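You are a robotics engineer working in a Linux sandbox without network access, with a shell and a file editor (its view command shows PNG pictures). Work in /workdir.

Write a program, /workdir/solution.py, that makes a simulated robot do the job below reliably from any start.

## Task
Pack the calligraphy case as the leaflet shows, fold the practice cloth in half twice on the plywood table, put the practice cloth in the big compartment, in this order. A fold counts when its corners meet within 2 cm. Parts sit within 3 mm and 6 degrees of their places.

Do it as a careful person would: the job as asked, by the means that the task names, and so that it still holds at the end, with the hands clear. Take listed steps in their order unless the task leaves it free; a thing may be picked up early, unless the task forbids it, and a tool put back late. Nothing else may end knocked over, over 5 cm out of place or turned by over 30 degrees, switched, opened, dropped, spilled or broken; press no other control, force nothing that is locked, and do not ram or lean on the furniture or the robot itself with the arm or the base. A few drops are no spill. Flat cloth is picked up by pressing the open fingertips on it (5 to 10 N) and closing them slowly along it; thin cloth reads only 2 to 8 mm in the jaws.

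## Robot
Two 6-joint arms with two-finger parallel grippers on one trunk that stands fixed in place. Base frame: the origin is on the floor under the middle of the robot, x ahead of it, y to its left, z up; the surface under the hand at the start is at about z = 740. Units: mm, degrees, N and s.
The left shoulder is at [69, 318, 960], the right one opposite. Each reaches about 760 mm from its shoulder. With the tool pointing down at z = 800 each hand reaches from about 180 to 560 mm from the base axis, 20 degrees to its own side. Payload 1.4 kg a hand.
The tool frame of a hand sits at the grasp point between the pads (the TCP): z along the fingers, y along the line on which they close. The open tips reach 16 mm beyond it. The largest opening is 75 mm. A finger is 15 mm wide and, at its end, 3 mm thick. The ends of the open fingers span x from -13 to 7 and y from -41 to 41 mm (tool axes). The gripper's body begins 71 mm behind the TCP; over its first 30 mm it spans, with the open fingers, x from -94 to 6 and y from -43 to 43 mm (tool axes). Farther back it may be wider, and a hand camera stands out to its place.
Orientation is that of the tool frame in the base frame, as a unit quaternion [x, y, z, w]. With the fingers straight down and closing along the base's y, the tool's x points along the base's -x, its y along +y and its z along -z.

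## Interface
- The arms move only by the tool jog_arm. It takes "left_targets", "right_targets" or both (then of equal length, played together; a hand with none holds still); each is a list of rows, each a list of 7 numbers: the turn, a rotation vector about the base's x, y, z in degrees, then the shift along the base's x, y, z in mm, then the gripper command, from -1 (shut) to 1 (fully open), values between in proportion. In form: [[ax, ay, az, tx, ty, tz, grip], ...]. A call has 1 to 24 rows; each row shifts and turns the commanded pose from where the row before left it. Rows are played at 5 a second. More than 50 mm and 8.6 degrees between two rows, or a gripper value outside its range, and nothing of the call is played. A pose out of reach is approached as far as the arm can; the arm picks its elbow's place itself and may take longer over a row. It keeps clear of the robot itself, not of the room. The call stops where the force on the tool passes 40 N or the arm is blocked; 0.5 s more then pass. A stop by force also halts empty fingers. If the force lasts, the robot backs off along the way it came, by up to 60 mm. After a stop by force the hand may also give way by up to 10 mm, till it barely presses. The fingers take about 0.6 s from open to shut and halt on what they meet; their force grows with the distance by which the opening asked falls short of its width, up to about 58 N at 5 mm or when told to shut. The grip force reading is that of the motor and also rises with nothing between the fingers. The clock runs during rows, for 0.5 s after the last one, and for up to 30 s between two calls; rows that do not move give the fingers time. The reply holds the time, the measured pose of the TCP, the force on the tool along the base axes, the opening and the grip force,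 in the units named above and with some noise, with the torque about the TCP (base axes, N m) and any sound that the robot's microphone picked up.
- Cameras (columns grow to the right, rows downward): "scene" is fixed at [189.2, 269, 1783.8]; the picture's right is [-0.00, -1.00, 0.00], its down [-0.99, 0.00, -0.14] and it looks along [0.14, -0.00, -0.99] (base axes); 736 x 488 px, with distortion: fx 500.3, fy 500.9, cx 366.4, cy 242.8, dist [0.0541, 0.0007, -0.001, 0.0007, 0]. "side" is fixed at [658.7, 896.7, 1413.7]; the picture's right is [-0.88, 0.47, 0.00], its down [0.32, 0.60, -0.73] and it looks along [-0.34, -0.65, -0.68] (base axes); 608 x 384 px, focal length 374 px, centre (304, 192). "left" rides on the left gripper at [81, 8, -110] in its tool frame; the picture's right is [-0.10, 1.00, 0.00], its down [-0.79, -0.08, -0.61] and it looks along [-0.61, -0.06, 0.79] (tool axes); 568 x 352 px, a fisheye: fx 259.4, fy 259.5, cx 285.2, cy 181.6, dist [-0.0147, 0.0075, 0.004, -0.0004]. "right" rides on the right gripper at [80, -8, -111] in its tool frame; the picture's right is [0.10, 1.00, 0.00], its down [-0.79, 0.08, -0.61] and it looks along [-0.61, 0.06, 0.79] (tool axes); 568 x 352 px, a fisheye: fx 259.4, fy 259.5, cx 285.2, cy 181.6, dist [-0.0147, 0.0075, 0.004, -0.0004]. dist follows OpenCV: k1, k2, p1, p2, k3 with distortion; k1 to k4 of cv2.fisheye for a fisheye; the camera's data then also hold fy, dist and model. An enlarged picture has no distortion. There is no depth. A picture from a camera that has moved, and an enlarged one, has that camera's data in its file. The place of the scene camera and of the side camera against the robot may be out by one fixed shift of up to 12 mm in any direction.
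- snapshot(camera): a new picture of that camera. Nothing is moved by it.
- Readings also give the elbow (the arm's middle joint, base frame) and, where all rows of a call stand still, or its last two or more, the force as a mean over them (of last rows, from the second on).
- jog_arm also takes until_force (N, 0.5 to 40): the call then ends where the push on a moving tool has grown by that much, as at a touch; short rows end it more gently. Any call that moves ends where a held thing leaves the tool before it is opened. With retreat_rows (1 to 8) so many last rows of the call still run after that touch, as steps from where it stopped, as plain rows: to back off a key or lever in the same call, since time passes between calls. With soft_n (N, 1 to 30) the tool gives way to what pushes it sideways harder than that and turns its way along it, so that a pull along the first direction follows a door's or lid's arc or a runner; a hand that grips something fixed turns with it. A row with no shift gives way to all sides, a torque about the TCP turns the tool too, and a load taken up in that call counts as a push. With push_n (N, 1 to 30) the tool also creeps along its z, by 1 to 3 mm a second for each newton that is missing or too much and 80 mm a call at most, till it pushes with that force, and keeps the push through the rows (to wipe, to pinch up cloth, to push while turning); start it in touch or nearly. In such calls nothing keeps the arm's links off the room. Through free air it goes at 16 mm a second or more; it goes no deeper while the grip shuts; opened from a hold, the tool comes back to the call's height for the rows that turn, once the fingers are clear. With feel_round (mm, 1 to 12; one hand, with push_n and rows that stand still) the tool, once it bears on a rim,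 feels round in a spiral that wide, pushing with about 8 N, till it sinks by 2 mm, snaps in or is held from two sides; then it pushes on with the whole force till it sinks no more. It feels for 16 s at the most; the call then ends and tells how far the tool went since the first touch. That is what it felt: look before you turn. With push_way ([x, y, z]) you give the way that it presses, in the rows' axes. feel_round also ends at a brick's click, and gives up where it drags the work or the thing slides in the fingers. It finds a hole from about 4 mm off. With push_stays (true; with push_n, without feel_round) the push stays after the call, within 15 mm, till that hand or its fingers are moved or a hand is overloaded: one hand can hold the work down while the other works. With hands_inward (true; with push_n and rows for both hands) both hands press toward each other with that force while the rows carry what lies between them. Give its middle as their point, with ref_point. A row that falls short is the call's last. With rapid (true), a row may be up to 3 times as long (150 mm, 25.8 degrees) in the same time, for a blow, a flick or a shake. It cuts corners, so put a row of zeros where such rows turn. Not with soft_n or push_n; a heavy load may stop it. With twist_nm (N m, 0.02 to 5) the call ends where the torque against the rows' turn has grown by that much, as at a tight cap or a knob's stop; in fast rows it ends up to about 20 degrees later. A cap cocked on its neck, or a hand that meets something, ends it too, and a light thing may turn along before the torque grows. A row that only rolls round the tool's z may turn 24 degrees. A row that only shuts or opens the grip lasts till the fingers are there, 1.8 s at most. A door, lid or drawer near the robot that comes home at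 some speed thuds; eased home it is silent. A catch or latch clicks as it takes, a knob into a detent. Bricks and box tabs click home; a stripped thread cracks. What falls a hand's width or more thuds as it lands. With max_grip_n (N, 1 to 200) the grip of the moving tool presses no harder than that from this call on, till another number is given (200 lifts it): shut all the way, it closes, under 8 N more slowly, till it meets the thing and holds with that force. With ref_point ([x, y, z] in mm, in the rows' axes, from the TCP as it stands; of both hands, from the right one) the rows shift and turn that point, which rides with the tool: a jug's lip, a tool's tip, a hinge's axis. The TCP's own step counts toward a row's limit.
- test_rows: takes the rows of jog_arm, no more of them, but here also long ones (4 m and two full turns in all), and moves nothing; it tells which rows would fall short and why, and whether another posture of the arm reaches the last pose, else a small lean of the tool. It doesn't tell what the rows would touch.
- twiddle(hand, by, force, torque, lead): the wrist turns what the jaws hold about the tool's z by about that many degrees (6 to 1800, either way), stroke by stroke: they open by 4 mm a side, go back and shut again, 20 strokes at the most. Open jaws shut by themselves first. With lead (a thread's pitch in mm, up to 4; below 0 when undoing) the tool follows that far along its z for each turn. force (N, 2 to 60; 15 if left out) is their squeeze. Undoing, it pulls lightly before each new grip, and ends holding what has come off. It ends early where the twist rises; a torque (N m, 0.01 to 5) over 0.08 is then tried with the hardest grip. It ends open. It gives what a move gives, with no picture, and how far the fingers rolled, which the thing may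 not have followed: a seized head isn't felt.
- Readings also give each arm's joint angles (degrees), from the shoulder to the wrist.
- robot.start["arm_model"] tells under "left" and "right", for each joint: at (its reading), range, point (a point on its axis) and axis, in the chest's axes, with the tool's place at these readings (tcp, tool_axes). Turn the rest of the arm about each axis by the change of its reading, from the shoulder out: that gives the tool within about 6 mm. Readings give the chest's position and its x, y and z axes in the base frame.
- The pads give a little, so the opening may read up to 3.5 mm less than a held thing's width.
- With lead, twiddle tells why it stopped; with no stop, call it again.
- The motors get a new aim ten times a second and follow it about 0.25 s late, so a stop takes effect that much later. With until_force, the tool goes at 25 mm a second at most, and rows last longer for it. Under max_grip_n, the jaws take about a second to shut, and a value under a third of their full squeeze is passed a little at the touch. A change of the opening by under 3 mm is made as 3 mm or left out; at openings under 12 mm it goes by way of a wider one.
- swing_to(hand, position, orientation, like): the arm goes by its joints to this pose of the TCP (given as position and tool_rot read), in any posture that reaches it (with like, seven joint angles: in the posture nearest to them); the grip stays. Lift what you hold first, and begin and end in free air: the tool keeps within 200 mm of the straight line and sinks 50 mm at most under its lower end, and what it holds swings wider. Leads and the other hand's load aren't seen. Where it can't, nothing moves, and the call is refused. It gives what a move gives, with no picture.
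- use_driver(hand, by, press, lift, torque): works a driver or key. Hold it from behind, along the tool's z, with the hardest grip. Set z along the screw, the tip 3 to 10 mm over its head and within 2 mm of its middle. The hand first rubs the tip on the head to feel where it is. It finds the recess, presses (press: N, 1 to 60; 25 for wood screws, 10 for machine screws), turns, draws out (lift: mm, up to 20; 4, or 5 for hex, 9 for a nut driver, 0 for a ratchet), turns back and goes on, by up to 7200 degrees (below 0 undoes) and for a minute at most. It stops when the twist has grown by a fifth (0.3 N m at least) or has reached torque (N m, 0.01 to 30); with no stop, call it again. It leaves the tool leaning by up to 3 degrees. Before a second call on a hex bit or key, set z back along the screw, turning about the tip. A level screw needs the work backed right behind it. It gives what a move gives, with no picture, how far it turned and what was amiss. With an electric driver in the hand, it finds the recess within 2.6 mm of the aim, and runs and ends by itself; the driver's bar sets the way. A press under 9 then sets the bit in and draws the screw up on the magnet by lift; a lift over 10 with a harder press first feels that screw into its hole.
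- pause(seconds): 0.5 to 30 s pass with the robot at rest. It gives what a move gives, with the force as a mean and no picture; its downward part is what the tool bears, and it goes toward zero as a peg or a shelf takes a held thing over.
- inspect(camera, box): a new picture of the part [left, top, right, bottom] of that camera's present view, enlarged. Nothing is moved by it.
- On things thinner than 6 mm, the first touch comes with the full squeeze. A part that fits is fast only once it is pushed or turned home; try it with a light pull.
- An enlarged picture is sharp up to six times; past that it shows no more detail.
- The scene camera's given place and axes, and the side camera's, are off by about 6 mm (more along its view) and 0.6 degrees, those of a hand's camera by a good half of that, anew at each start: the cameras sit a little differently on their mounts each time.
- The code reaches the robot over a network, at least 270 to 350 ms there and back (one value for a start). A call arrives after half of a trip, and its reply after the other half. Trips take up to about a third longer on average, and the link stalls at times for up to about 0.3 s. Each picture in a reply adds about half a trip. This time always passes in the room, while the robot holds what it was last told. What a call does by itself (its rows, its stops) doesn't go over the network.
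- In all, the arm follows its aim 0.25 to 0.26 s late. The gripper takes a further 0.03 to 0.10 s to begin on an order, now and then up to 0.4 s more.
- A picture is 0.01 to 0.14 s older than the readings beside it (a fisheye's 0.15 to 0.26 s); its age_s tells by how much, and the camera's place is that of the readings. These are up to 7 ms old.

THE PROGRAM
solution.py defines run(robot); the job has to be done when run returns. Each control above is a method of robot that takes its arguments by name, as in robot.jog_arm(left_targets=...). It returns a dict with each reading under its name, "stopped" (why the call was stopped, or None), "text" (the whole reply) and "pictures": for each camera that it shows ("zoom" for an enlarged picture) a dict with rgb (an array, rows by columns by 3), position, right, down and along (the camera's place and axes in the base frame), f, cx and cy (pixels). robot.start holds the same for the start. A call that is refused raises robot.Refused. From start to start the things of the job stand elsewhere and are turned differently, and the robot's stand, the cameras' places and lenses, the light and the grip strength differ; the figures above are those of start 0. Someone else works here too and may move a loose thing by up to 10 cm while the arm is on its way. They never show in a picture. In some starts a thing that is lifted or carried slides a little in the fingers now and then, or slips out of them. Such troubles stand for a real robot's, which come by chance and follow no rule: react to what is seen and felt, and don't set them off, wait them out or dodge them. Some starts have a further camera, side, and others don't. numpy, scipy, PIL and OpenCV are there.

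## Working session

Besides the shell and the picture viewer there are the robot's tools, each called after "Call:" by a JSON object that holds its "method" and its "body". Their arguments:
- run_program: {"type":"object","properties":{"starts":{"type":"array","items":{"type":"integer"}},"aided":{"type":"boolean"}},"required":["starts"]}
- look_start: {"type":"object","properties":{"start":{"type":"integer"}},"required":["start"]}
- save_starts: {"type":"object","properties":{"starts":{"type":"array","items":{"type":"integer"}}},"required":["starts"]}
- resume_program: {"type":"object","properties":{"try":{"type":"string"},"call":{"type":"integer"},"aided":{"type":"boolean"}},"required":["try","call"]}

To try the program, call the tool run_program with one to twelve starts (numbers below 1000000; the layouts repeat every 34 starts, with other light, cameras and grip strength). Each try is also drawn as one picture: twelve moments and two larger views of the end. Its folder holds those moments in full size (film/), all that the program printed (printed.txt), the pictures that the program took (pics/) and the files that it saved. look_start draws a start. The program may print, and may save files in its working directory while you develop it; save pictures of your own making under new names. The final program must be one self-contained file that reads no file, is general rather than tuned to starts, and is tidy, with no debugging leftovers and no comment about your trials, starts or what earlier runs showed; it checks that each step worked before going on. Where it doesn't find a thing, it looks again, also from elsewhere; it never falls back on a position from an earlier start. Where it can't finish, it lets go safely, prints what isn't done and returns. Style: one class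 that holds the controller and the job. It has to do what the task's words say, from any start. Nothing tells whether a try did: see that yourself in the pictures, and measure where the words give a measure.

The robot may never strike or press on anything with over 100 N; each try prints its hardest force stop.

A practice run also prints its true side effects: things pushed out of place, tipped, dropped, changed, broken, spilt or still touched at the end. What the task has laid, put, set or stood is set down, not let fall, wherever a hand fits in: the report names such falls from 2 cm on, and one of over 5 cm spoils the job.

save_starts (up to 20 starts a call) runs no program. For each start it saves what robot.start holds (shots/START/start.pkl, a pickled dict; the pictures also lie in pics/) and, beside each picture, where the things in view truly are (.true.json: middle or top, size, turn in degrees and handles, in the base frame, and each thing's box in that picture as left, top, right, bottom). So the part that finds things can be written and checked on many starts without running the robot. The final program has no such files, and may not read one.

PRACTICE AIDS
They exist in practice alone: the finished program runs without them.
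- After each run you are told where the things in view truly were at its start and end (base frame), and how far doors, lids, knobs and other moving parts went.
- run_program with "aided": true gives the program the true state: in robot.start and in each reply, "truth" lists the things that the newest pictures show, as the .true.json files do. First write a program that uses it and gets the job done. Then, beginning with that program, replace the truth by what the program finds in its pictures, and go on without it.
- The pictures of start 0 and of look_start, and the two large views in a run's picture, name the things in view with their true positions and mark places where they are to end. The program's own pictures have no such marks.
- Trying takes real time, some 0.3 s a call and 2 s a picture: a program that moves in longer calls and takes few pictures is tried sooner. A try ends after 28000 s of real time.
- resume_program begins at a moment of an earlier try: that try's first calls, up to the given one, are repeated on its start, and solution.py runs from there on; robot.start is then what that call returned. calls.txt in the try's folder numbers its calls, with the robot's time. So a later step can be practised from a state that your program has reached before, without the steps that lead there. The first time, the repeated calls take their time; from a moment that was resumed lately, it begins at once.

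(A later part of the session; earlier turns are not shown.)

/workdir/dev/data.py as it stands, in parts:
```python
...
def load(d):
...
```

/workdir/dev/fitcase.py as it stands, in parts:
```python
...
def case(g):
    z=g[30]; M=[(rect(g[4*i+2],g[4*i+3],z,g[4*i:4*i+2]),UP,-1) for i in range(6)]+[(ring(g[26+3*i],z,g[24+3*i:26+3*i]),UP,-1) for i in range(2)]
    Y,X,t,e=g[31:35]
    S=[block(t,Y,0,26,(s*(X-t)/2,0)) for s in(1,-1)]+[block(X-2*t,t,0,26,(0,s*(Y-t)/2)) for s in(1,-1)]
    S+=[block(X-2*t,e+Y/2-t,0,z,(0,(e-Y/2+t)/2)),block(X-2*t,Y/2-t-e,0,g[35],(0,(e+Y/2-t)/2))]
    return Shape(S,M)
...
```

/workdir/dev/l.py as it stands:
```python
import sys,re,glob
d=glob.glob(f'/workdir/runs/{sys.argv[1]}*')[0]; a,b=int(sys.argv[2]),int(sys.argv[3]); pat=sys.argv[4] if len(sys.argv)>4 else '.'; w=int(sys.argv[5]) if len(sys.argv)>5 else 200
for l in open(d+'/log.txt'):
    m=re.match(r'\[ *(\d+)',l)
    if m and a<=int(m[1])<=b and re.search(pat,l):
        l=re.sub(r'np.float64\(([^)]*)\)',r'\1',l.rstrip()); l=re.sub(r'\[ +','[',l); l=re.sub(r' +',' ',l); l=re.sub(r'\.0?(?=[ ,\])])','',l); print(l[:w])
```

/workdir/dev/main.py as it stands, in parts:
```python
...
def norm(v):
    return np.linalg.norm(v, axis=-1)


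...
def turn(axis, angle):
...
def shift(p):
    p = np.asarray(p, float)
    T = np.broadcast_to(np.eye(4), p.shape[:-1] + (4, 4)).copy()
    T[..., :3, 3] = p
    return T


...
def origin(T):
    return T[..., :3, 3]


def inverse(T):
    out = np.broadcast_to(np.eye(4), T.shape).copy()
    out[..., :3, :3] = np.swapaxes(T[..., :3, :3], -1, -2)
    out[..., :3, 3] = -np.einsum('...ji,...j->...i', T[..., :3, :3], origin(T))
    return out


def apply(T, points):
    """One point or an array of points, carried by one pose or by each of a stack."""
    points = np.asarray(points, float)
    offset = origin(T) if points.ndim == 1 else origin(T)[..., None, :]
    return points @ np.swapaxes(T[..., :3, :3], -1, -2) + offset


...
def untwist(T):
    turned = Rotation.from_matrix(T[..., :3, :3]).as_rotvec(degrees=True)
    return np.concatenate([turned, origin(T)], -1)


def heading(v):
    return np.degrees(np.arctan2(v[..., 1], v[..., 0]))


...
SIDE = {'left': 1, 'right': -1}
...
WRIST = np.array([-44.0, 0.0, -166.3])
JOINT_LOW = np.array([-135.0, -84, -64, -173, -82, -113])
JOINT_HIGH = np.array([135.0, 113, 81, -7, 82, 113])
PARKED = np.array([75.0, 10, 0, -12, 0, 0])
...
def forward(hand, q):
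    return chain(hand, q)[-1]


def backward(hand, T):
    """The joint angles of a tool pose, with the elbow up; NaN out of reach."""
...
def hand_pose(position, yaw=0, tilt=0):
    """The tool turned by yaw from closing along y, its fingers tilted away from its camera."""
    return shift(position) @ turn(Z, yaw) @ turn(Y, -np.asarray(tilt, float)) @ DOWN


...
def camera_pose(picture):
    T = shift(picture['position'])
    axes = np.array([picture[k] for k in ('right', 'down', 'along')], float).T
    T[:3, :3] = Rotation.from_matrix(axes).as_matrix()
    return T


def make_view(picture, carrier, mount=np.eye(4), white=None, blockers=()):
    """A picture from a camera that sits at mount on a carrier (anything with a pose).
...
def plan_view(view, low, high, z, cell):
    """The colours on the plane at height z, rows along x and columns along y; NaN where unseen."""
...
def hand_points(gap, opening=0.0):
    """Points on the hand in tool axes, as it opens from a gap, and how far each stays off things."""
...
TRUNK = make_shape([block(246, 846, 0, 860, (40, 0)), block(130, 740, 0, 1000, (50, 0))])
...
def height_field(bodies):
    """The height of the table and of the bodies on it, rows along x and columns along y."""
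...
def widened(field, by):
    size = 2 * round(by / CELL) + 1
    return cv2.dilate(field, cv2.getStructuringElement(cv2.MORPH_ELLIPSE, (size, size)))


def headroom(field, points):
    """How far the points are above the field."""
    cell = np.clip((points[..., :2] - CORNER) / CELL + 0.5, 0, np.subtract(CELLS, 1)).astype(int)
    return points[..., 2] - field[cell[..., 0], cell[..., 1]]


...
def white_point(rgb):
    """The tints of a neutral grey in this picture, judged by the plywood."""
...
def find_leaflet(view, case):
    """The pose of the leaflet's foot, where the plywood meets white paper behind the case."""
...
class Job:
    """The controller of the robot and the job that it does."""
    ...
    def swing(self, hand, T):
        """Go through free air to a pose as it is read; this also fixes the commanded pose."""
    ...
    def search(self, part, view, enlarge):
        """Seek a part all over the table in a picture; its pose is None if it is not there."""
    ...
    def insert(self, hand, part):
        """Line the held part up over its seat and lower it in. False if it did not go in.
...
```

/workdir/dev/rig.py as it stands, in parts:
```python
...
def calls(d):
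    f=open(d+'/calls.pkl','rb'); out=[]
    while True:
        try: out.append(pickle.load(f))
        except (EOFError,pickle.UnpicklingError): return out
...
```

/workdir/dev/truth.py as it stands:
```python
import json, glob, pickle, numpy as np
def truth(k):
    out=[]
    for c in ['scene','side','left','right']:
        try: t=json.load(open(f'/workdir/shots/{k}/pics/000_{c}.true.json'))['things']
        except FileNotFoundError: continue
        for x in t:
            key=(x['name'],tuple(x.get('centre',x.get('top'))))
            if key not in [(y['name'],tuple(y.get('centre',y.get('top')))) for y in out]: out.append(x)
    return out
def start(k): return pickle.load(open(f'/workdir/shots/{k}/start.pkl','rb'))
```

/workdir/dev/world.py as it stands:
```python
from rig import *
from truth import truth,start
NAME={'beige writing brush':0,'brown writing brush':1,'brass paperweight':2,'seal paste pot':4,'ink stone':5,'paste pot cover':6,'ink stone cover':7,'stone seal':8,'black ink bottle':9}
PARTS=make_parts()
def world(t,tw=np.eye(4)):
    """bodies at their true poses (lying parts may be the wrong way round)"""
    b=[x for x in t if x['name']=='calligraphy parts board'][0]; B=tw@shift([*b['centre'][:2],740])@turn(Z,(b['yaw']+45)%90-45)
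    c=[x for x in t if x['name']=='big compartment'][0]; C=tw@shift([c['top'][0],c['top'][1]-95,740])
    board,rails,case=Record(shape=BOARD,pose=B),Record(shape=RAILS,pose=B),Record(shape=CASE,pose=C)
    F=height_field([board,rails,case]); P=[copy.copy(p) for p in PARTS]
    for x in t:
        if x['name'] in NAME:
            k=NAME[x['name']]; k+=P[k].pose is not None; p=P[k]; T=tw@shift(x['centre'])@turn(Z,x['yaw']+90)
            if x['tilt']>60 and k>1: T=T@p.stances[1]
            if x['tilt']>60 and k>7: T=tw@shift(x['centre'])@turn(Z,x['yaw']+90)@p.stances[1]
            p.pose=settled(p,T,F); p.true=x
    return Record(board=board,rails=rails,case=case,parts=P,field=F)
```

View /workdir/view/a.png

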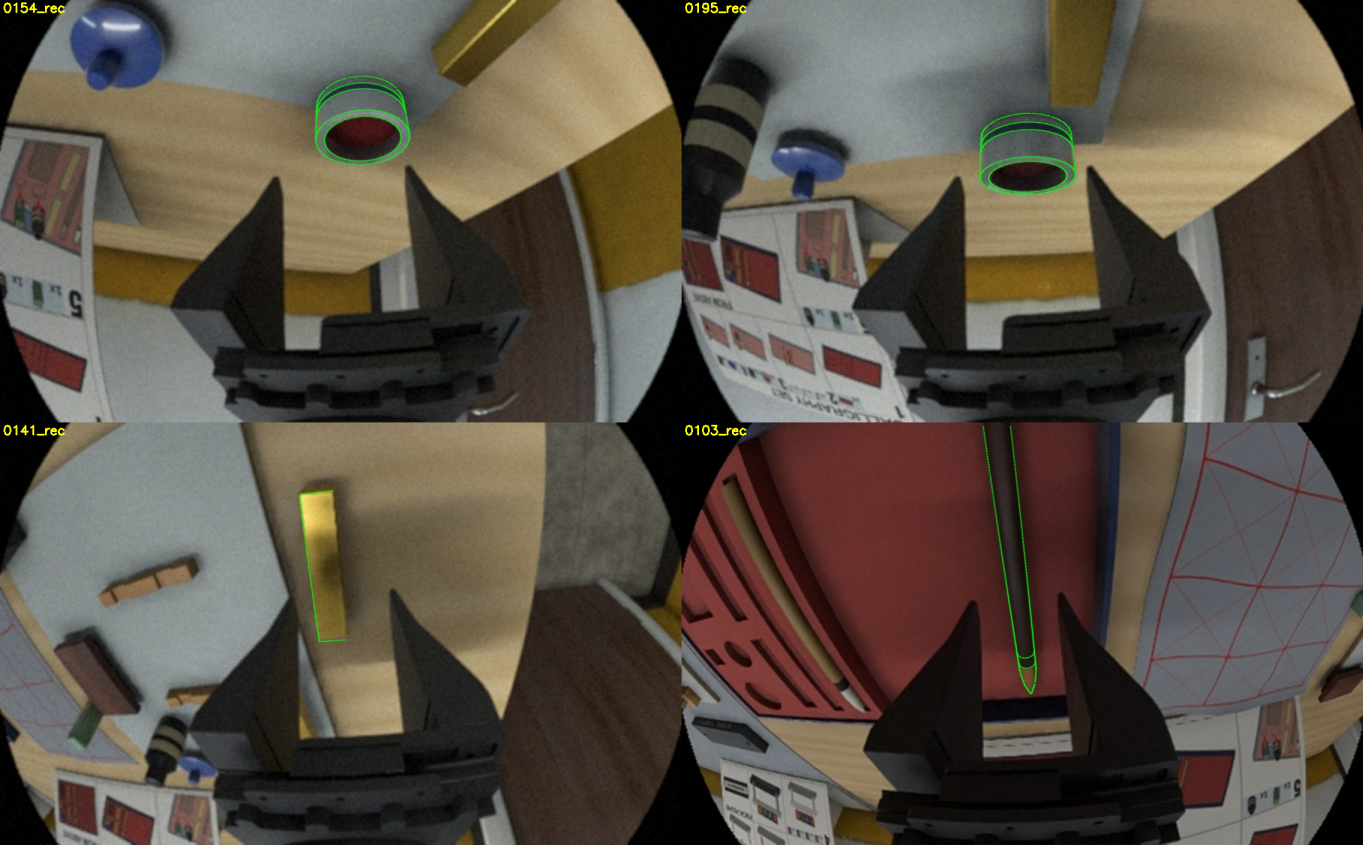

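```bash
cd /workdir; python dev/l.py 016_start31 133 181 'move|aim' 150 | awk 'NR<=14 || NR>=36'; python dev/l.py 016_start31 95 103 'move|hold' 200 | sed -e 's/cpu [0-9.]*//'
```

```text
[133 228] move right to [391.9 -74.4 806 ] err [1.7 0.4 -5.3] [-0.2 0.3 -0.2] lead [-0.2 -2.9 -0.5 1.4 0.1 0.8] gap 15.5
[134 231] move right to [512.9 -209.2 813.7] err [4.4 -1.1 4.6] [-0.2 -0.6 -0.4] lead [-0.1 -0.1 0.3 0.4 -0.2 -0.1] gap 15.5
[136 234] move right to [514 -208.7 800.1] err [3.6 3.2 1 ] [0.1 -0.3 0.2] lead [0.1 -0.8 2.5 -1.1 0.7 -0.2] gap 15.5
[137 234] aim mm [8.46 4.15 -3.1 -0.45]
[138 236] move right to [514.7 -208.1 801.3] err [6.1 1.5 8.6] [0.3 -1.2 -0.3] lead [-0 -0.7 1.5 0.6 -0.6 -0.1] gap 15.5
[139 236] aim mm [17.57 3.12 -0.64 0.2 ]
[140 238] move right to [517.8 -207.3 809.8] err [3.4 0.7 7.9] [-0.1 -0.8 -0.1] lead [-0.1 -0.6 1 0.3 -0.4 0.3] gap 15.5
[141 238] aim mm [26.12 1.09 0.38 0.19]
[142 240] move right to [520.4 -207 817.8] err [6 1.6 6 ] [0.2 -1.1 -0 ] lead [-0.1 -1.3 1.8 0.3 0 0.3] gap 15.5
[144 240] aim mm [32.7 2.82 0.33 0.17]
[145 243] move right to [522.3 -206.6 824.1] err [4.8 1.4 6.9] [0.1 -1 -0 ] lead [-0.1 -1 1.6 0.2 0.1 0.3] gap 15.5
[146 243] aim mm [40.26 3.4 0.25 0.18]
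[147 245] move right to [524.2 -206.2 831.4] err [5.8 1.1 10.1] [0.3 -1.5 -0.2] lead [0 -0.6 1.5 0.3 0.1 0.3] gap 15.5
[148 245] aim mm [51.23 3.86 0.25 0.23]
[173 286] move right to [530.1 -205.1 859.2] err [16.6 3.6 0.6] [0.6 -3.5 -0.1] lead [-0.1 -3.1 4.5 1.8 0.2 0.5] gap 15.5
[174 286] aim mm [69.78 18.1 -0.43 0.3 ]
[175 289] move right to [530.2 -205.1 861 ] err [35.8 6.1 -18.7] [1.3 -7.4 -0 ] lead [-0.1 -3.3 0.9 8.3 0.2 0.4] gap 15.5
[179 289] aim mm [32.13 38.04 -0.3 0.3 ]
[180 293] move right STOPPED to [511.7 -209.2 784.8] err [62.2 11.2 3.3] [1.5 -7.3 -0.5] lead [-0 -0 0 -0 -0 0] gap 15.5
[181 295] move right to [573.9 -198 808.1] err [13.6 2.9 10.5] [0.6 -3.4 0 ] lead [-0.1 -1.6 2.4 0.3 0.7 0.3] gap 15.5
[95 149] move left to [458 542.8 812 ] err [-1.1 -0.5 -3.9] [-0.3 0.4 0.1] lead [-0 -1.9 -0.8 0.6 -0 -0.2] gap 10.8
[97 156] move left to [442.6 -0.5 788.5] err [-0.3 0.3 -3.1] [-0 0.2 -0.2] lead [-0.4 0.9 0.4 -0.5 0.7 0.7] gap 10.8
[98 156] hold left True [142] [0.99] change [-0.07 -0 0.1 -0.06 0.02 0.07]  true [([449, -5, 773], -91, 90)] est [454.3 -0.5 771.2] yaw -0.6 lean 0.1
[99 158] move left to [442.5 -0.5 770.5] err [1.6 2.2 -0.9] [-0.3 -0.2 0.1] lead [-0.6 1.6 -0.6 0.3 0.7 0.7] gap 10.8
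[100 160] move left to [442.5 -0.5 762 ] err [0.6 1.2 0 ] [0.1 0.2 0.1] lead [-0.6 1.1 -0.5 -0.9 0.6 0.7] gap 10.8
[102 164] move left to [443.5 0.1 806.9] err [-1.4 1.5 -4.7] [0.3 0.5 0 ] lead [-0.1 -1.7 -1.3 0.9 0 -0.1] gap 35.8
[103 164] recognise brown brush merit 1.02 [(0.91, 0.42), (0.94, 0.43)] [455.7 1.6 748.3] yaw -0.2 lean 0.7 moved [0.6 1.1 -0.2] true [([451, -3, 750], -90, 90)]
```

```bash
cd /workdir; cat > solution.py <<'E'
import sys; sys.path.insert(0,'/workdir/dev')
from rig import *
def run(robot):
    job=Job(robot); rng=np.random.default_rng(1); out=[]
    for hand in SIDE: job.swing(hand, forward(hand, PARKED * [SIDE[hand], 1, 1, 1, 1, 1]))
    hand='left'; job.swing(hand,hand_pose((400,330,860)))
    arm=job.arms[hand]; shown=0
    while len(out)<500:
        T=hand_pose((rng.uniform(190,320),rng.uniform(60,560),rng.uniform(755,830)),rng.uniform(-110,130),rng.uniform(-30,40))
        q=backward(hand,T)
        if np.isnan(q).any() or np.minimum(q-JOINT_LOW,JOINT_HIGH-q).min()<2: continue
        P=forward(hand,np.linspace(backward(hand,arm.command),q,7))
        rows=np.c_[untwist(P[1:]@inverse(P[:-1]))[:,:3],np.diff(origin(P),axis=0),np.ones(6)]
        r=robot.test_rows(left_targets=rows.tolist())
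        if shown<2 and 'body' in r['text'] or len(out)==0: print({k:v for k,v in r.items()}); shown+=1
        out.append((T,r['text']))
    pickle.dump(out,open('map.pkl','wb'))
E
```

```text
(no output)
```

Call:
{"method": "run_program", "body": {"starts": [3], "aided": true}}

```text
start 3: the program ran to its end; ended at 164 s after 503 calls; force stops 0; side effects: none; picture: runs/017_start3/film.png
truly, at the start (base frame, mm): beige writing brush middle [413.0, 528.0, 764.0], turned -90.0 degrees; brass paperweight middle [498.0, 610.0, 749.0], turned -85.0 degrees; brown writing brush middle [413.0, 488.0, 764.0], turned -90.0 degrees; brass paperweight middle [529.0, 567.0, 758.0], turned -81.0 degrees; ink stone middle [238.0, 375.0, 758.0], turned -5.0 degrees; black ink bottle middle [486.0, 443.0, 782.0], turned -90.0 degrees; stone seal middle [558.0, 520.0, 777.0], turned 13.0 degrees; seal paste pot middle [512.0, 383.0, 760.0], turned 121.0 degrees; ink stone cover middle [408.0, 405.0, 757.0], turned -90.0 degrees; paste pot cover middle [548.0, 467.0, 763.0], turned -90.0 degrees; practice cloth middle [414.0, 170.0, 741.0], its own corners [[240.0, 314.0, 741.0], [237.0, 40.0, 741.0], [580.0, 32.0, 741.0], [583.0, 305.0, 741.0]], 100% lying open; plywood table top [598.0, 155.0, 740.0], turned 90.0 degrees; big compartment top [398.0, -95.0, 744.0], turned -90.0 degrees; calligraphy case middle [398.0, -190.0, 753.0], turned -90.0 degrees; calligraphy parts board middle [413.0, 475.0, 750.0], turned -90.0 degrees
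truly, at the end (base frame, mm): beige writing brush middle [413.0, 528.0, 764.0], turned -90.0 degrees; brass paperweight middle [498.0, 610.0, 749.0], turned -85.0 degrees; brown writing brush middle [413.0, 488.0, 764.0], turned -90.0 degrees; brass paperweight middle [529.0, 567.0, 758.0], turned -81.0 degrees; ink stone middle [238.0, 375.0, 758.0], turned -5.0 degrees; black ink bottle middle [486.0, 443.0, 782.0], turned -90.0 degrees; stone seal middle [558.0, 520.0, 777.0], turned 13.0 degrees; seal paste pot middle [512.0, 383.0, 760.0], turned 121.0 degrees; ink stone cover middle [408.0, 405.0, 757.0], turned -90.0 degrees; paste pot cover middle [548.0, 467.0, 763.0], turned -90.0 degrees; practice cloth middle [414.0, 170.0, 741.0], its own corners [[240.0, 314.0, 741.0], [237.0, 40.0, 741.0], [580.0, 32.0, 741.0], [583.0, 305.0, 741.0]], 100% lying open; plywood table top [598.0, 155.0, 740.0], turned 90.0 degrees; big compartment top [398.0, -95.0, 744.0], turned -90.0 degrees; calligraphy parts board middle [413.0, 475.0, 750.0], turned -90.0 degrees; letter rail middle [371.0, -602.0, 759.0], turned -90.0 degrees; calligraphy leaflet middle [735.0, 167.0, 873.0], turned -84.0 degrees
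h the tool turned by [-15.0, 2.0, -3.0] degrees about the base axes)", 'truth': [{'name': 'beige writing brush', 'centre': [413.0, 528.0, 764.0], 'size': [12.0, 12.0, 210.0], 'yaw': -90.0, 'tilt': 90, 'foot_top_z': [757.0, 771.0]}, {'name': 'brass paperweight', 'centre': [498.0, 610.0, 749.0], 'size': [16.0, 90.0, 18.0], 'yaw': -85.0, 'tilt': 0, 'foot_top_z': [740.0, 758.0]}, {'name': 'brown writing brush', 'centre': [413.0, 488.0, 764.0], 'size': [12.0, 12.0, 210.0], 'yaw': -90.0, 'tilt': 90, 'foot_top_z': [757.0, 771.0]}, {'name': 'brass paperweight', 'centre': [529.0, 567.0, 758.0], 'size': [16.0, 90.0, 18.0], 'yaw': -81.0, 'tilt': 0, 'foot_top_z': [749.0, 767.0]}, {'name': 'ink stone', 'centre': [238.0, 375.0, 758.0], 'size': [52.0, 85.0, 22.0], 'yaw': -5.0, 'tilt': 15, 'foot_top_z': [740.0, 776.0]}, {'name': 'black ink bottle', 'centre': [486.0, 443.0, 782.0], 'size': [32.0, 32.0, 66.0], 'yaw': -90.0, 'tilt': 0, 'foot_top_z': [749.0, 815.0]}, {'name': 'stone seal', 'centre': [558.0, 520.0, 777.0], 'size': [20.0, 20.0, 56.0], 'yaw': 13.0, 'tilt': 0, 'foot_top_z': [749.0, 805.0]}, {'name': 'seal paste pot', 'centre': [512.0, 383.0, 760.0], 'size': [46.0, 46.0, 22.0], 'yaw': 121.0, 'tilt': 0, 'foot_top_z': [749.0, 771.0]}, {'name': 'ink stone cover', 'centre': [408.0, 405.0, 757.0], 'size': [52.0, 85.0, 17.0], 'yaw': -90.0, 'tilt': 0, 'foot_top_z': [749.0, 766.0]}, {'name': 'paste pot cover', 'centre': [548.0, 467.0, 763.0], 'size': [46.0, 46.0, 29.0], 'yaw': -90.0, 'tilt': 0, 'foot_top_z': [749.0, 778.0]}, {'name': 'practice cloth', 'centre': [414.0, 170.0, 741.0], 'corners': [[240.0, 314.0, 741.0], [237.0, 40.0, 741.0], [580.0, 32.0, 741.0], [583.0, 305.0, 741.0]], 'top_z': 743.0, 'own_corners': [[240.0, 314.0, 741.0], [237.0, 40.0, 741.0], [580.0, 32.0, 741.0], [583.0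, 305.0, 741.0]], 'lies_open': 1.0}, {'name': 'plywood table', 'top': [598.0, 155.0, 740.0], 'size': [1200.0, 790.0], 'yaw': 90.0}, {'name': 'big compartment', 'top': [398.0, -95.0, 744.0], 'size': [174.0, 238.0], 'yaw': -90.0}, {'name': 'calligraphy parts board', 'centre': [413.0, 475.0, 750.0], 'size': [240.0, 330.0, 21.0], 'yaw': -90.0, 'tilt': 0, 'foot_top_z': [740.0, 761.0]}, {'name': 'letter rail', 'centre': [371.0, -602.0, 759.0], 'size': [194.0, 28.0, 20.0], 'yaw': -90.0, 'tilt': 0, 'foot_top_z': [749.0, 769.0]}, {'name': 'calligraphy leaflet', 'centre': [735.0, 167.0, 873.0], 'size': [420.0, 193.0, 265.0], 'yaw': -84.0, 'tilt': 0, 'foot_top_z': [740.0, 1005.0]}], 'pictures': {}}
```

```bash
cd /workdir; cat > dev/t30.py <<'E'
from rig import *
import re,collections
D=pickle.load(open('/workdir/runs/017_start3/map.pkl','rb'))
print(collections.Counter(re.sub(r'[-\d.]+','N',t)[:150] for T,t in D).most_common(6))
bad=np.array([bool(re.search(r'row 6',t)) for T,t in D]); print(bad.sum())
print([t for T,t in D if 'row 6' in t][:2])
P=np.array([T for T,t in D]); pts,keep=hand_points(60,10)
W=apply(P,pts)
def dist(W,box):
    lo,hi=box; d=np.maximum(np.maximum(lo-W,W-hi),0); return norm(d).min(1)
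for top in (850,860,880,900):
  for front in (150,160,175):
    d=dist(W,(np.array([-80,-420,0]),np.array([front,420,top])))
    print(top,front,'bad max d',np.sort(d[bad])[-4:],'good below that',(d[~bad]<d[bad].max()).sum(),'good min',np.sort(d[~bad])[:3])
F=widened(height_field([Record(shape=TRUNK,pose=np.eye(4))]),2); room=(headroom(F,W)-keep).min(1)
print('model allows but bad',(bad&(room>0)).sum(),'model forbids but good',(~bad&(room<0)).sum())
for T in P[bad&(room>0)][:12]: print(origin(T).round(),backward('left',T).round(),apply(T,(81,8,-110)).round(),apply(T,WRIST).round())
E
python dev/t30.py
```

```text
[('every row is in reach', 405), ("left hand would fall short: row N (row N: the arm would meet the robot's body; short by N mm and N degrees; no clear posture reaches the last pose fro", 82), ("left hand would fall short: row N, N (row N: the arm would meet the robot's body; short by N mm and N degrees; no clear posture reaches the last pose ", 12), ("left hand would fall short: row N, N, N (row N: the arm would meet the robot's body; short by N mm and N degrees; no clear posture reaches the last po", 1)]
82
["left hand would fall short: row 6 (row 6: the arm would meet the robot's body; short by 37.0 mm and 2.0 degrees; no clear posture reaches the last pose from here; it does with the tool turned by [-15.0, 2.0, -3.0] degrees about the base axes)", "left hand would fall short: row 6 (row 6: the arm would meet the robot's body; short by 25.0 mm and 10.0 degrees; no clear posture reaches the last pose from here)"]
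850 150 bad max d [17.23 18.3  21.33 39.4 ] good below that 137 good min [0. 0. 0.]
850 160 bad max d [10.79 11.33 13.05 29.66] good below that 130 good min [0. 0. 0.]
850 175 bad max d [ 1.41  1.55  5.23 14.84] good below that 113 good min [0. 0. 0.]
860 150 bad max d [15.54 18.3  18.46 36.41] good below that 135 good min [0. 0. 0.]
860 160 bad max d [ 7.24 10.79 11.01 26.9 ] good below that 127 good min [0. 0. 0.]
860 175 bad max d [ 0.    0.    1.41 12.48] good below that 117 good min [0. 0. 0.]
880 150 bad max d [15.38 15.98 18.09 18.3 ] good below that 88 good min [0. 0. 0.]
880 160 bad max d [ 5.38  5.98 10.79 18.09] good below that 115 good min [0. 0. 0.]
880 175 bad max d [0.   0.   1.41 4.4 ] good below that 99 good min [0. 0. 0.]
900 150 bad max d [12.13 14.65 15.38 18.3 ] good below that 100 good min [0. 0. 0.]
900 160 bad max d [ 2.13  4.65  5.38 10.79] good below that 100 good min [0. 0. 0.]
900 175 bad max d [0.   0.   0.   1.41] good below that 110 good min [0. 0. 0.]
model allows but bad 3 model forbids but good 53
[207. 463. 800.] [  51.    7.   51.  -52.  -18. -110.] [155. 563. 879.] [201. 473. 972.]
[285. 437. 815.] [ 27.  -7.  68. -97.  10.  14.] [186. 352. 855.] [239. 393. 975.]
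[268. 531. 773.] [  50.   15.   59. -107.   -5.   -8.] [165. 454. 819.] [225. 494. 936.]
```

View /workdir/runs/016_start33/film.png

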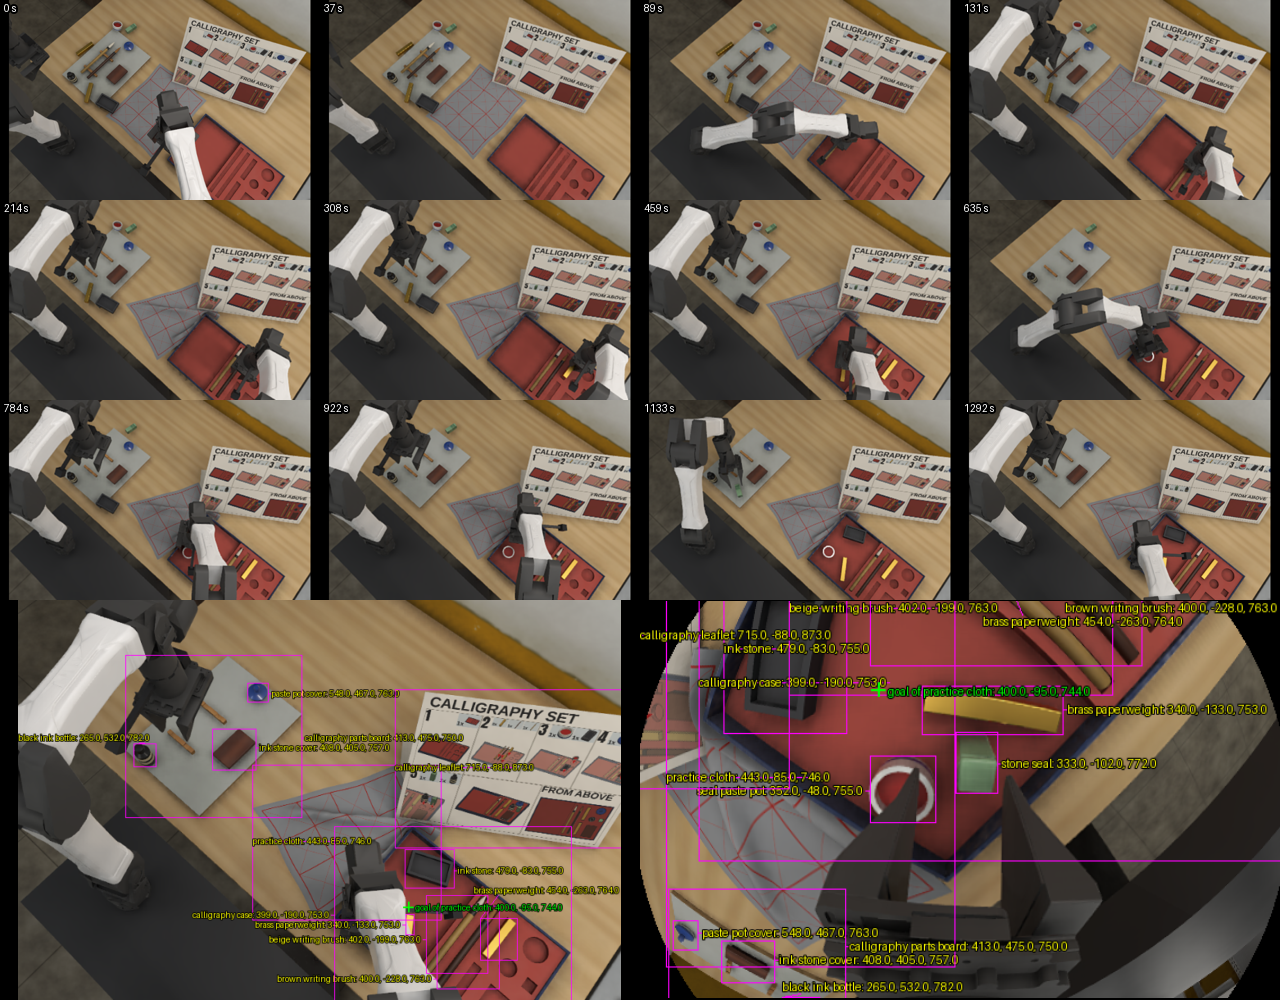

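```bash
cd /workdir; cat > dev/moved.py <<'E'
"""when did things move in an aided run"""
from rig import *
import glob
d=glob.glob(f'/workdir/runs/{sys.argv[1]}*')[0]; pat=sys.argv[2]; last={}
f=open(d+'/calls.pkl','rb'); n=-1
while True:
    try: name,kw,r=pickle.load(f)
    except Exception: break
    if isinstance(r,str): continue
    n+=1
    for x in r.get('truth') or []:
        if pat in x['name']:
            p=np.array(x.get('centre',x.get('top'))); k=x['name']
            if k not in last or norm(p-last[k])>float(sys.argv[3]): print(n,name,k,p,x.get('yaw'),x.get('lies_open')); last[k]=p
E
python dev/moved.py 016_start33 cloth 3; python dev/moved.py 015_start33 cloth 3
```

```text
0 start practice cloth [414. 169. 741.] None 1.0
96 jog_arm practice cloth [415. 155. 742.] None 1.0
97 jog_arm practice cloth [441.  87. 746.] None 0.79
0 start practice cloth [414. 169. 741.] None 1.0
97 jog_arm practice cloth [453.  75. 747.] None 0.7
647 jog_arm practice cloth [478.  41. 751.] None 0.59
```

```bash
cd /workdir; cat > dev/t31.py <<'E'
from world import *
for k in range(34):
    s=start(k); t=truth(k); pic=s['pictures']['scene']; W=world(t)
    view=make_view(pic,Record(pose=camera_pose(pic)),white=white_point(pic['rgb']))
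    L=find_leaflet(view,W.case); x=[x for x in t if 'leaflet' in x['name']]
    if x:
        x=x[0]; T=shift([*x['centre'][:2],740])@turn(Z,x['yaw']+90)@shift((-96,0,0)); d=inverse(T)@L
        print(k,'true foot-case',(origin(T)-origin(W.case.pose))[:2].round(),'yaw',x['yaw']+90,'err',origin(d)[:2].round(),round(heading(d[:3,0])),'case x',origin(W.case.pose)[0])
    else: print(k,'no truth; est',(origin(L)-origin(W.case.pose))[:2].round(),round(heading(L[:3,0])),'case x',origin(W.case.pose)[0])
E
python dev/t31.py; python dev/l.py 016_start33 95 97 'move|dest' 150; python dev/moved.py 016_start33 leaflet 3
```

```text
0 no truth; est [245. 369.] -2 case x 398.0
1 no truth; est [224. 379.] -6 case x 398.0
2 no truth; est [248. 317.] 4 case x 398.0
3 no truth; est [248. 335.] 6 case x 398.0
4 no truth; est [241. 292.] 8 case x 398.0
5 no truth; est [216. 252.] 4 case x 448.0
6 true foot-case [231. 268.] yaw 7.0 err [-6. -4.] -1 case x 348.0
7 true foot-case [179. 242.] yaw -10.0 err [-11.   2.] 0 case x 348.0
8 no truth; est [245. 350.] -6 case x 398.0
9 true foot-case [214. 339.] yaw 2.0 err [-11.  -4.] 0 case x 348.0
10 no truth; est [226. 286.] 4 case x 448.0
11 true foot-case [229. 381.] yaw 6.0 err [-15.  24.] 0 case x 348.0
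12 no truth; est [216. 241.] 6 case x 448.0
13 no truth; est [210. 297.] 0 case x 398.0
14 no truth; est [208. 310.] -4 case x 398.0
15 no truth; est [217. 228.] -4 case x 398.0
16 no truth; est [246. 339.] 0 case x 498.0
17 true foot-case [204. 290.] yaw -4.0 err [-1. -7.] 0 case x 348.0
18 true foot-case [218. 218.] yaw 17.0 err [  0. -17.] 5 case x 348.0
19 true foot-case [212. 198.] yaw 7.0 err [-6.  3.] -1 case x 348.0
20 true foot-case [188. 300.] yaw -7.0 err [ -5. -15.] 11 case x 398.0
21 no truth; est [249. 294.] -2 case x 398.0
22 true foot-case [228. 230.] yaw -8.0 err [ -1. -11.] 0 case x 348.0
23 true foot-case [235. 318.] yaw -5.0 err [ 6. 10.] 1 case x 348.0
24 no truth; est [227. 264.] -6 case x 448.0
25 true foot-case [221. 262.] yaw -3.0 err [5. 6.] 1 case x 348.0
26 no truth; est [242. 212.] 22 case x 398.0
27 no truth; est [234. 290.] -12 case x 398.0
28 true foot-case [214. 219.] yaw 4.0 err [-5.  5.] 0 case x 348.0
29 no truth; est [230. 351.] 8 case x 398.0
30 no truth; est [245. 362.] 6 case x 398.0
31 no truth; est [207. 251.] 4 case x 448.0
32 no truth; est [204. 304.] -4 case x 448.0
33 no truth; est [233. 202.] 20 case x 398.0
[95 156] move left to [414.6 492 811.4] err [-0 -0.2 -1.2] [-0.2 0.4 0.1] lead [0 -1.8 -0.4 0.2 -0 -0.2] gap 10.6
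[95 156] dest [0 135 10] yaw 0 lean 0 False
[97 163] move left to [401.7 -51.3 788 ] err [-4.3 -2.5 0.3] [-0 0 -0.5] lead [0.2 1.6 -0.4 -0.3 0.8 0.7] gap 10.6
56 jog_arm calligraphy leaflet [711.  40. 873.] -70.0 None
96 jog_arm calligraphy leaflet [714.  13. 873.] -67.0 None
106 jog_arm calligraphy leaflet [715. -85. 873.] -58.0 None
```

```bash
cd /workdir; cat > dev/t32.py <<'E'
from world import *
ims=[]
for k in (18,26,33,7,20,19):
    s=start(k); t=truth(k); pic=s['pictures']['scene']; W=world(t); c=origin(W.case.pose)
    view=make_view(pic,Record(pose=camera_pose(pic)),white=white_point(pic['rgb']))
    P=plan_view(view,(c[0]-200,c[1]+100),(c[0]+330,c[1]+620),741,1.25)
    im=np.nan_to_num(P)[::-1,::-1,::-1].clip(0,255).astype(np.uint8).copy(); cv2.putText(im,str(k),(5,20),0,0.7,(0,255,255),2); ims.append(im)
cv2.imwrite('/workdir/view/a.png',np.vstack([np.hstack(ims[:3]),np.hstack(ims[3:])]))
E
python dev/t32.py
```

```text
(no output)
```

View /workdir/view/a.png

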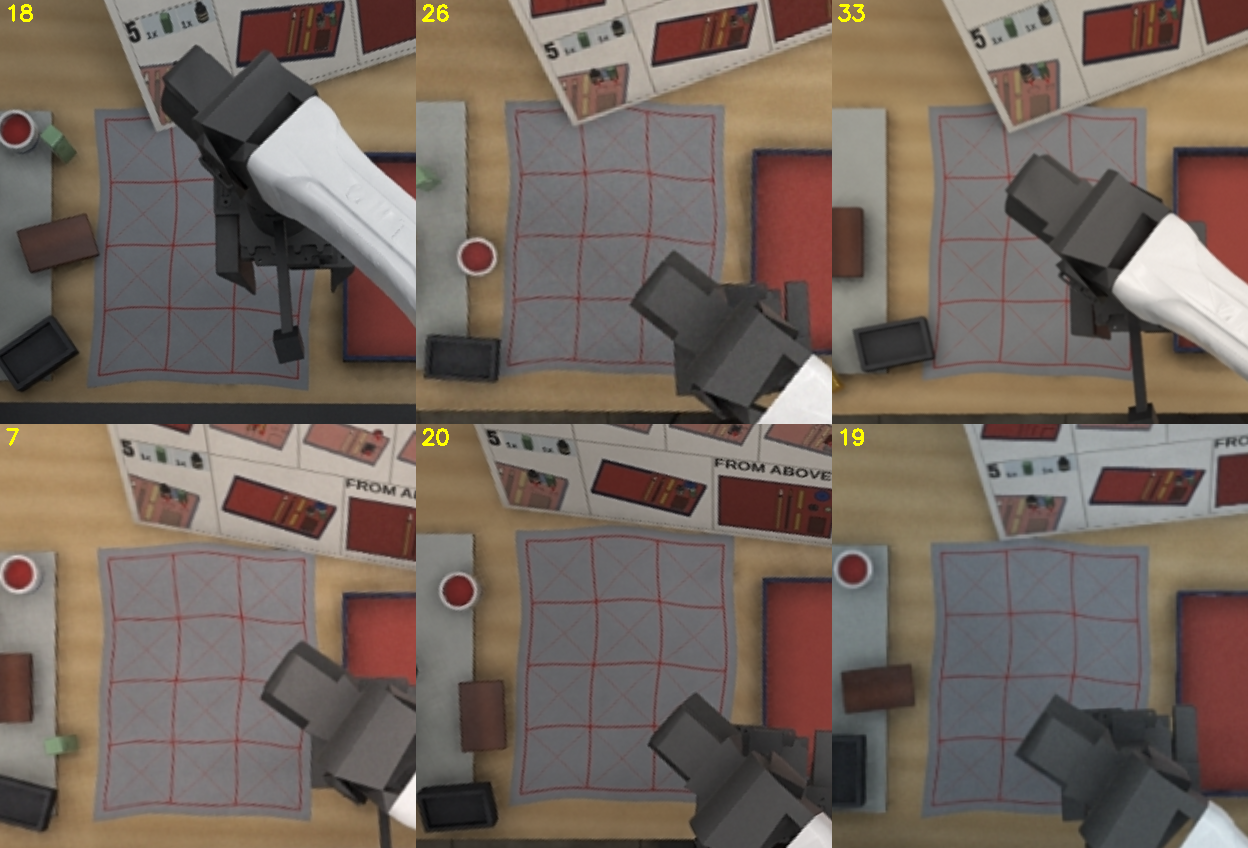

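```bash
cd /workdir; F='s/cpu [0-9.]*//; s/change \[[^]]*\]//'; python dev/l.py 016_start13 1057 1130 'recognise ink b|PICK|INSERT|PACKED|PLAN|STOP|dest|hold' 230 | sed -e "$F" | cut -c1-230 | head -24; python dev/l.py 016_start33 601 660 'recognise seal|PICK|INSERT|PACKED|PLAN|STOP|dest' 200 | sed -e "$F" | head -14
```

```text
[1057 1778] PICK seal False gap 45.0
[1057 1778] PLAN ink bottle left grasp [-8.5 0 -5.5] cost 10 tool [520 681 765] tilt 45 q [33 75 -48 -54 37 48]
[1061 1788] recognise ink bottle merit 1.04 [(0.81, 0.7), (0.75, 0.7)] [519.6 689.6 756.1] yaw -99.9 lean 90 moved [-0.7 2.9 0.1] true [([522, 686, 756], 1, 90)]
[1067 1796] hold left True [199] [0.7]   true [([520, 686, 756], 1, 90)] est [517.8 688.4 755.2] yaw -97.7 lean 93.3
[1067 1796] PICK ink bottle True gap 30.6
[1068 1800] dest [-97.6 596.7 25 ] yaw -124.8 lean 90 False
[1072 1808] hold left True [130] [0.82]   true [([295, 456, 787], -120, 87)] est [295.5 455.3 786.5] yaw -99.5 lean 89.6
[1079 1820] recognise ink bottle merit 1.03 [(0.75, 0.7), (0.79, 0.72)] [297.1 454.9 764.1] yaw -175 lean 90.5 moved [-0.9 -0.6 -0.7] true [([296, 457, 765], -120, 90)]
[1079 1820] PLAN ink bottle left grasp [-12.7 0 11.2] cost 0 tool [307 449 777] tilt 38 q [12 55 4 -28 25 -36]
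[1081 1826] recognise ink bottle merit 1.04 [(0.76, 0.84), (0.44, 0.83)] [293.7 456.4 764.8] yaw -36.6 lean 89.9 moved [-3.3 1.4 0.7] true [([296, 457, 765], -120, 90)]
[1087 1834] hold left True [255] [0.76]   true [([296, 457, 765], -120, 90)] est [293.9 457.3 763.8] yaw -71.7 lean 89.8
[1087 1834] PICK ink bottle True gap 30.4
[1088 1838] dest [-0 135 37] yaw -120 lean 0 False
[1092 1846] hold left True [250] [0.79]   true [([397, -1, 802], 162, 1)] est [395 -2.3 801.4] yaw -119.4 lean 0.6
[1093 1850] STOP jog_arm time_s: 1849.5 | left_position: [403.4, -0, 813.1] | left_tool_rot: [0.765, 0.454, -0.393, 0.234] | left_contact_force: [1, 0.5, -0.4] | left_ft_torque: [0.03, -0.07, -0.03] | left_finger_gap: 17.6 | left_
[1093 1850] move left STOPPED to [403.4 5.6 797.5] err [3.5 -3.7 13.3] [-1.8 -0.3 0.8] lead [-0 0 0 0 -0 0] gap 17.6
[1106 1866] recognise ink bottle merit 0.16 [(0.06, 0.44), (0.09, 0.42), (0.15, 0.45), (0.04, 0.36)] [303 819.7 756 ] yaw 15.2 lean 90 moved None true [([400, -9, 777], 162, 0)]
[1107 1866] recognise ink bottle merit 0.17 [(0.1, 0.47), (0.15, 0.48), (0.14, 0.4), (0.12, 0.4)] [544.5 820.7 756 ] yaw -3.2 lean 90 moved None true [([400, -9, 777], 162, 0)]
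[1108 1866] recognise ink bottle merit 0.67 [(0.87, 0.13), (0.22, 0.17), (0.18, 0.11), (0.18, 0.11)] [399 -8.6 777 ] yaw 0.8 lean 0.2 moved None true [([400, -9, 777], 162, 0)]
[1109 1866] recognise ink bottle merit 0.17 [(0.03, 0.45), (0.06, 0.5), (0.16, 0.5), (0.05, 0.51)] [422.1 844 756 ] yaw -166.6 lean 90 moved None true [([400, -9, 777], 162, 0)]
[1110 1866] recognise ink bottle merit 0.14 [(0.13, 0.42), (0.12, 0.44), (0.11, 0.45), (0.05, 0.53)] [473.9 816.8 756 ] yaw -8.6 lean 90 moved None true [([400, -9, 777], 162, 0)]
[1113 1879] recognise ink bottle merit 0.07 [(0, 0.01), (0.14, 0.01), (0, 0), (0, 0.01)] [517.7 459.7 765 ] yaw 34.1 lean 90 moved None true [([400, -9, 777], 162, 0)]
[1113 1879] recognise ink bottle merit 0.01 [(0, 0), (0, 0.01), (0.02, 0.01), (0, 0)] [519.7 464.5 765 ] yaw -167.2 lean 90 moved None true [([400, -9, 777], 162, 0)]
[1113 1879] recognise ink bottle merit 0.10 [(0, 0), (0.19, 0.01), (0, 0), (0, 0)] [417.4 603.3 765 ] yaw 58.2 lean 90 moved None true [([400, -9, 777], 162, 0)]
[601 1082] PICK ink stone False gap 61.6
[601 1082] PLAN seal left grasp [-9.5 0 -7.3] cost 12 tool [632 535 760] tilt 37 q [25 76 -50 -57 -19 -28]
[604 1091] recognise seal merit 0.98 [(0.61, 0.87), (0.7, 0.88)] [640 534.2 749.7] yaw 164.2 lean 90.5 moved [0.5 -0.1 -0.3] true [([628, 529, 750], 137, 90)]
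[611 1102] PICK seal True gap 19.4
[612 1105] dest [-94.8 606.4 19 ] yaw 168.2 lean 90 False
[622 1123] recognise seal merit 1.35 [(0.82, 0.93), (0.95, 0.96)] [312.4 416.5 757.8] yaw 112.5 lean 89.4 moved [-0.7 -1.8 -1 ] true [([300, 411, 759], -123, 90)]
[622 1123] PLAN seal left grasp [-12.7 0 27.2] cost 2 tool [326 440 771] tilt 37 q [37 63 -13 -14 -12 19]
[625 1129] recognise seal merit 1.16 [(0.81, 0.96), (0.73, 0.8)] [310.7 413.2 759 ] yaw 22.1 lean 90 moved [-1.7 -3.2 1.2] true [([300, 411, 759], -123, 90)]
[625 1129] PICK seal False gap 44.5
[625 1129] PLAN seal left grasp [-10.4 0 18 ] cost 10 tool [320 428 769] tilt 30 q [35 55 -1 -25 -10 20]
[628 1132] recognise seal merit 1.04 [(0.69, 0.99), (0.72, 0.99)] [311.2 413.7 758.9] yaw 162.9 lean 90 moved [0.5 0.4 -0 ] true [([300, 411, 759], -123, 90)]
[635 1143] PICK seal True gap 19.4
[636 1146] dest [-65 95 32] yaw -120 lean 0 False
[649 1171] recognise seal merit 1.00 [(0.79, 0.43), (0.19, 0.53), (0.83, 0.66), (0.76, 0.48), (0.5, 0.6)] [352.2 -91.3 771.9] yaw 61.2 lean 0 moved [5.7 0.4 -1.8] true [([340, -93, 772], 61, 0)]
```

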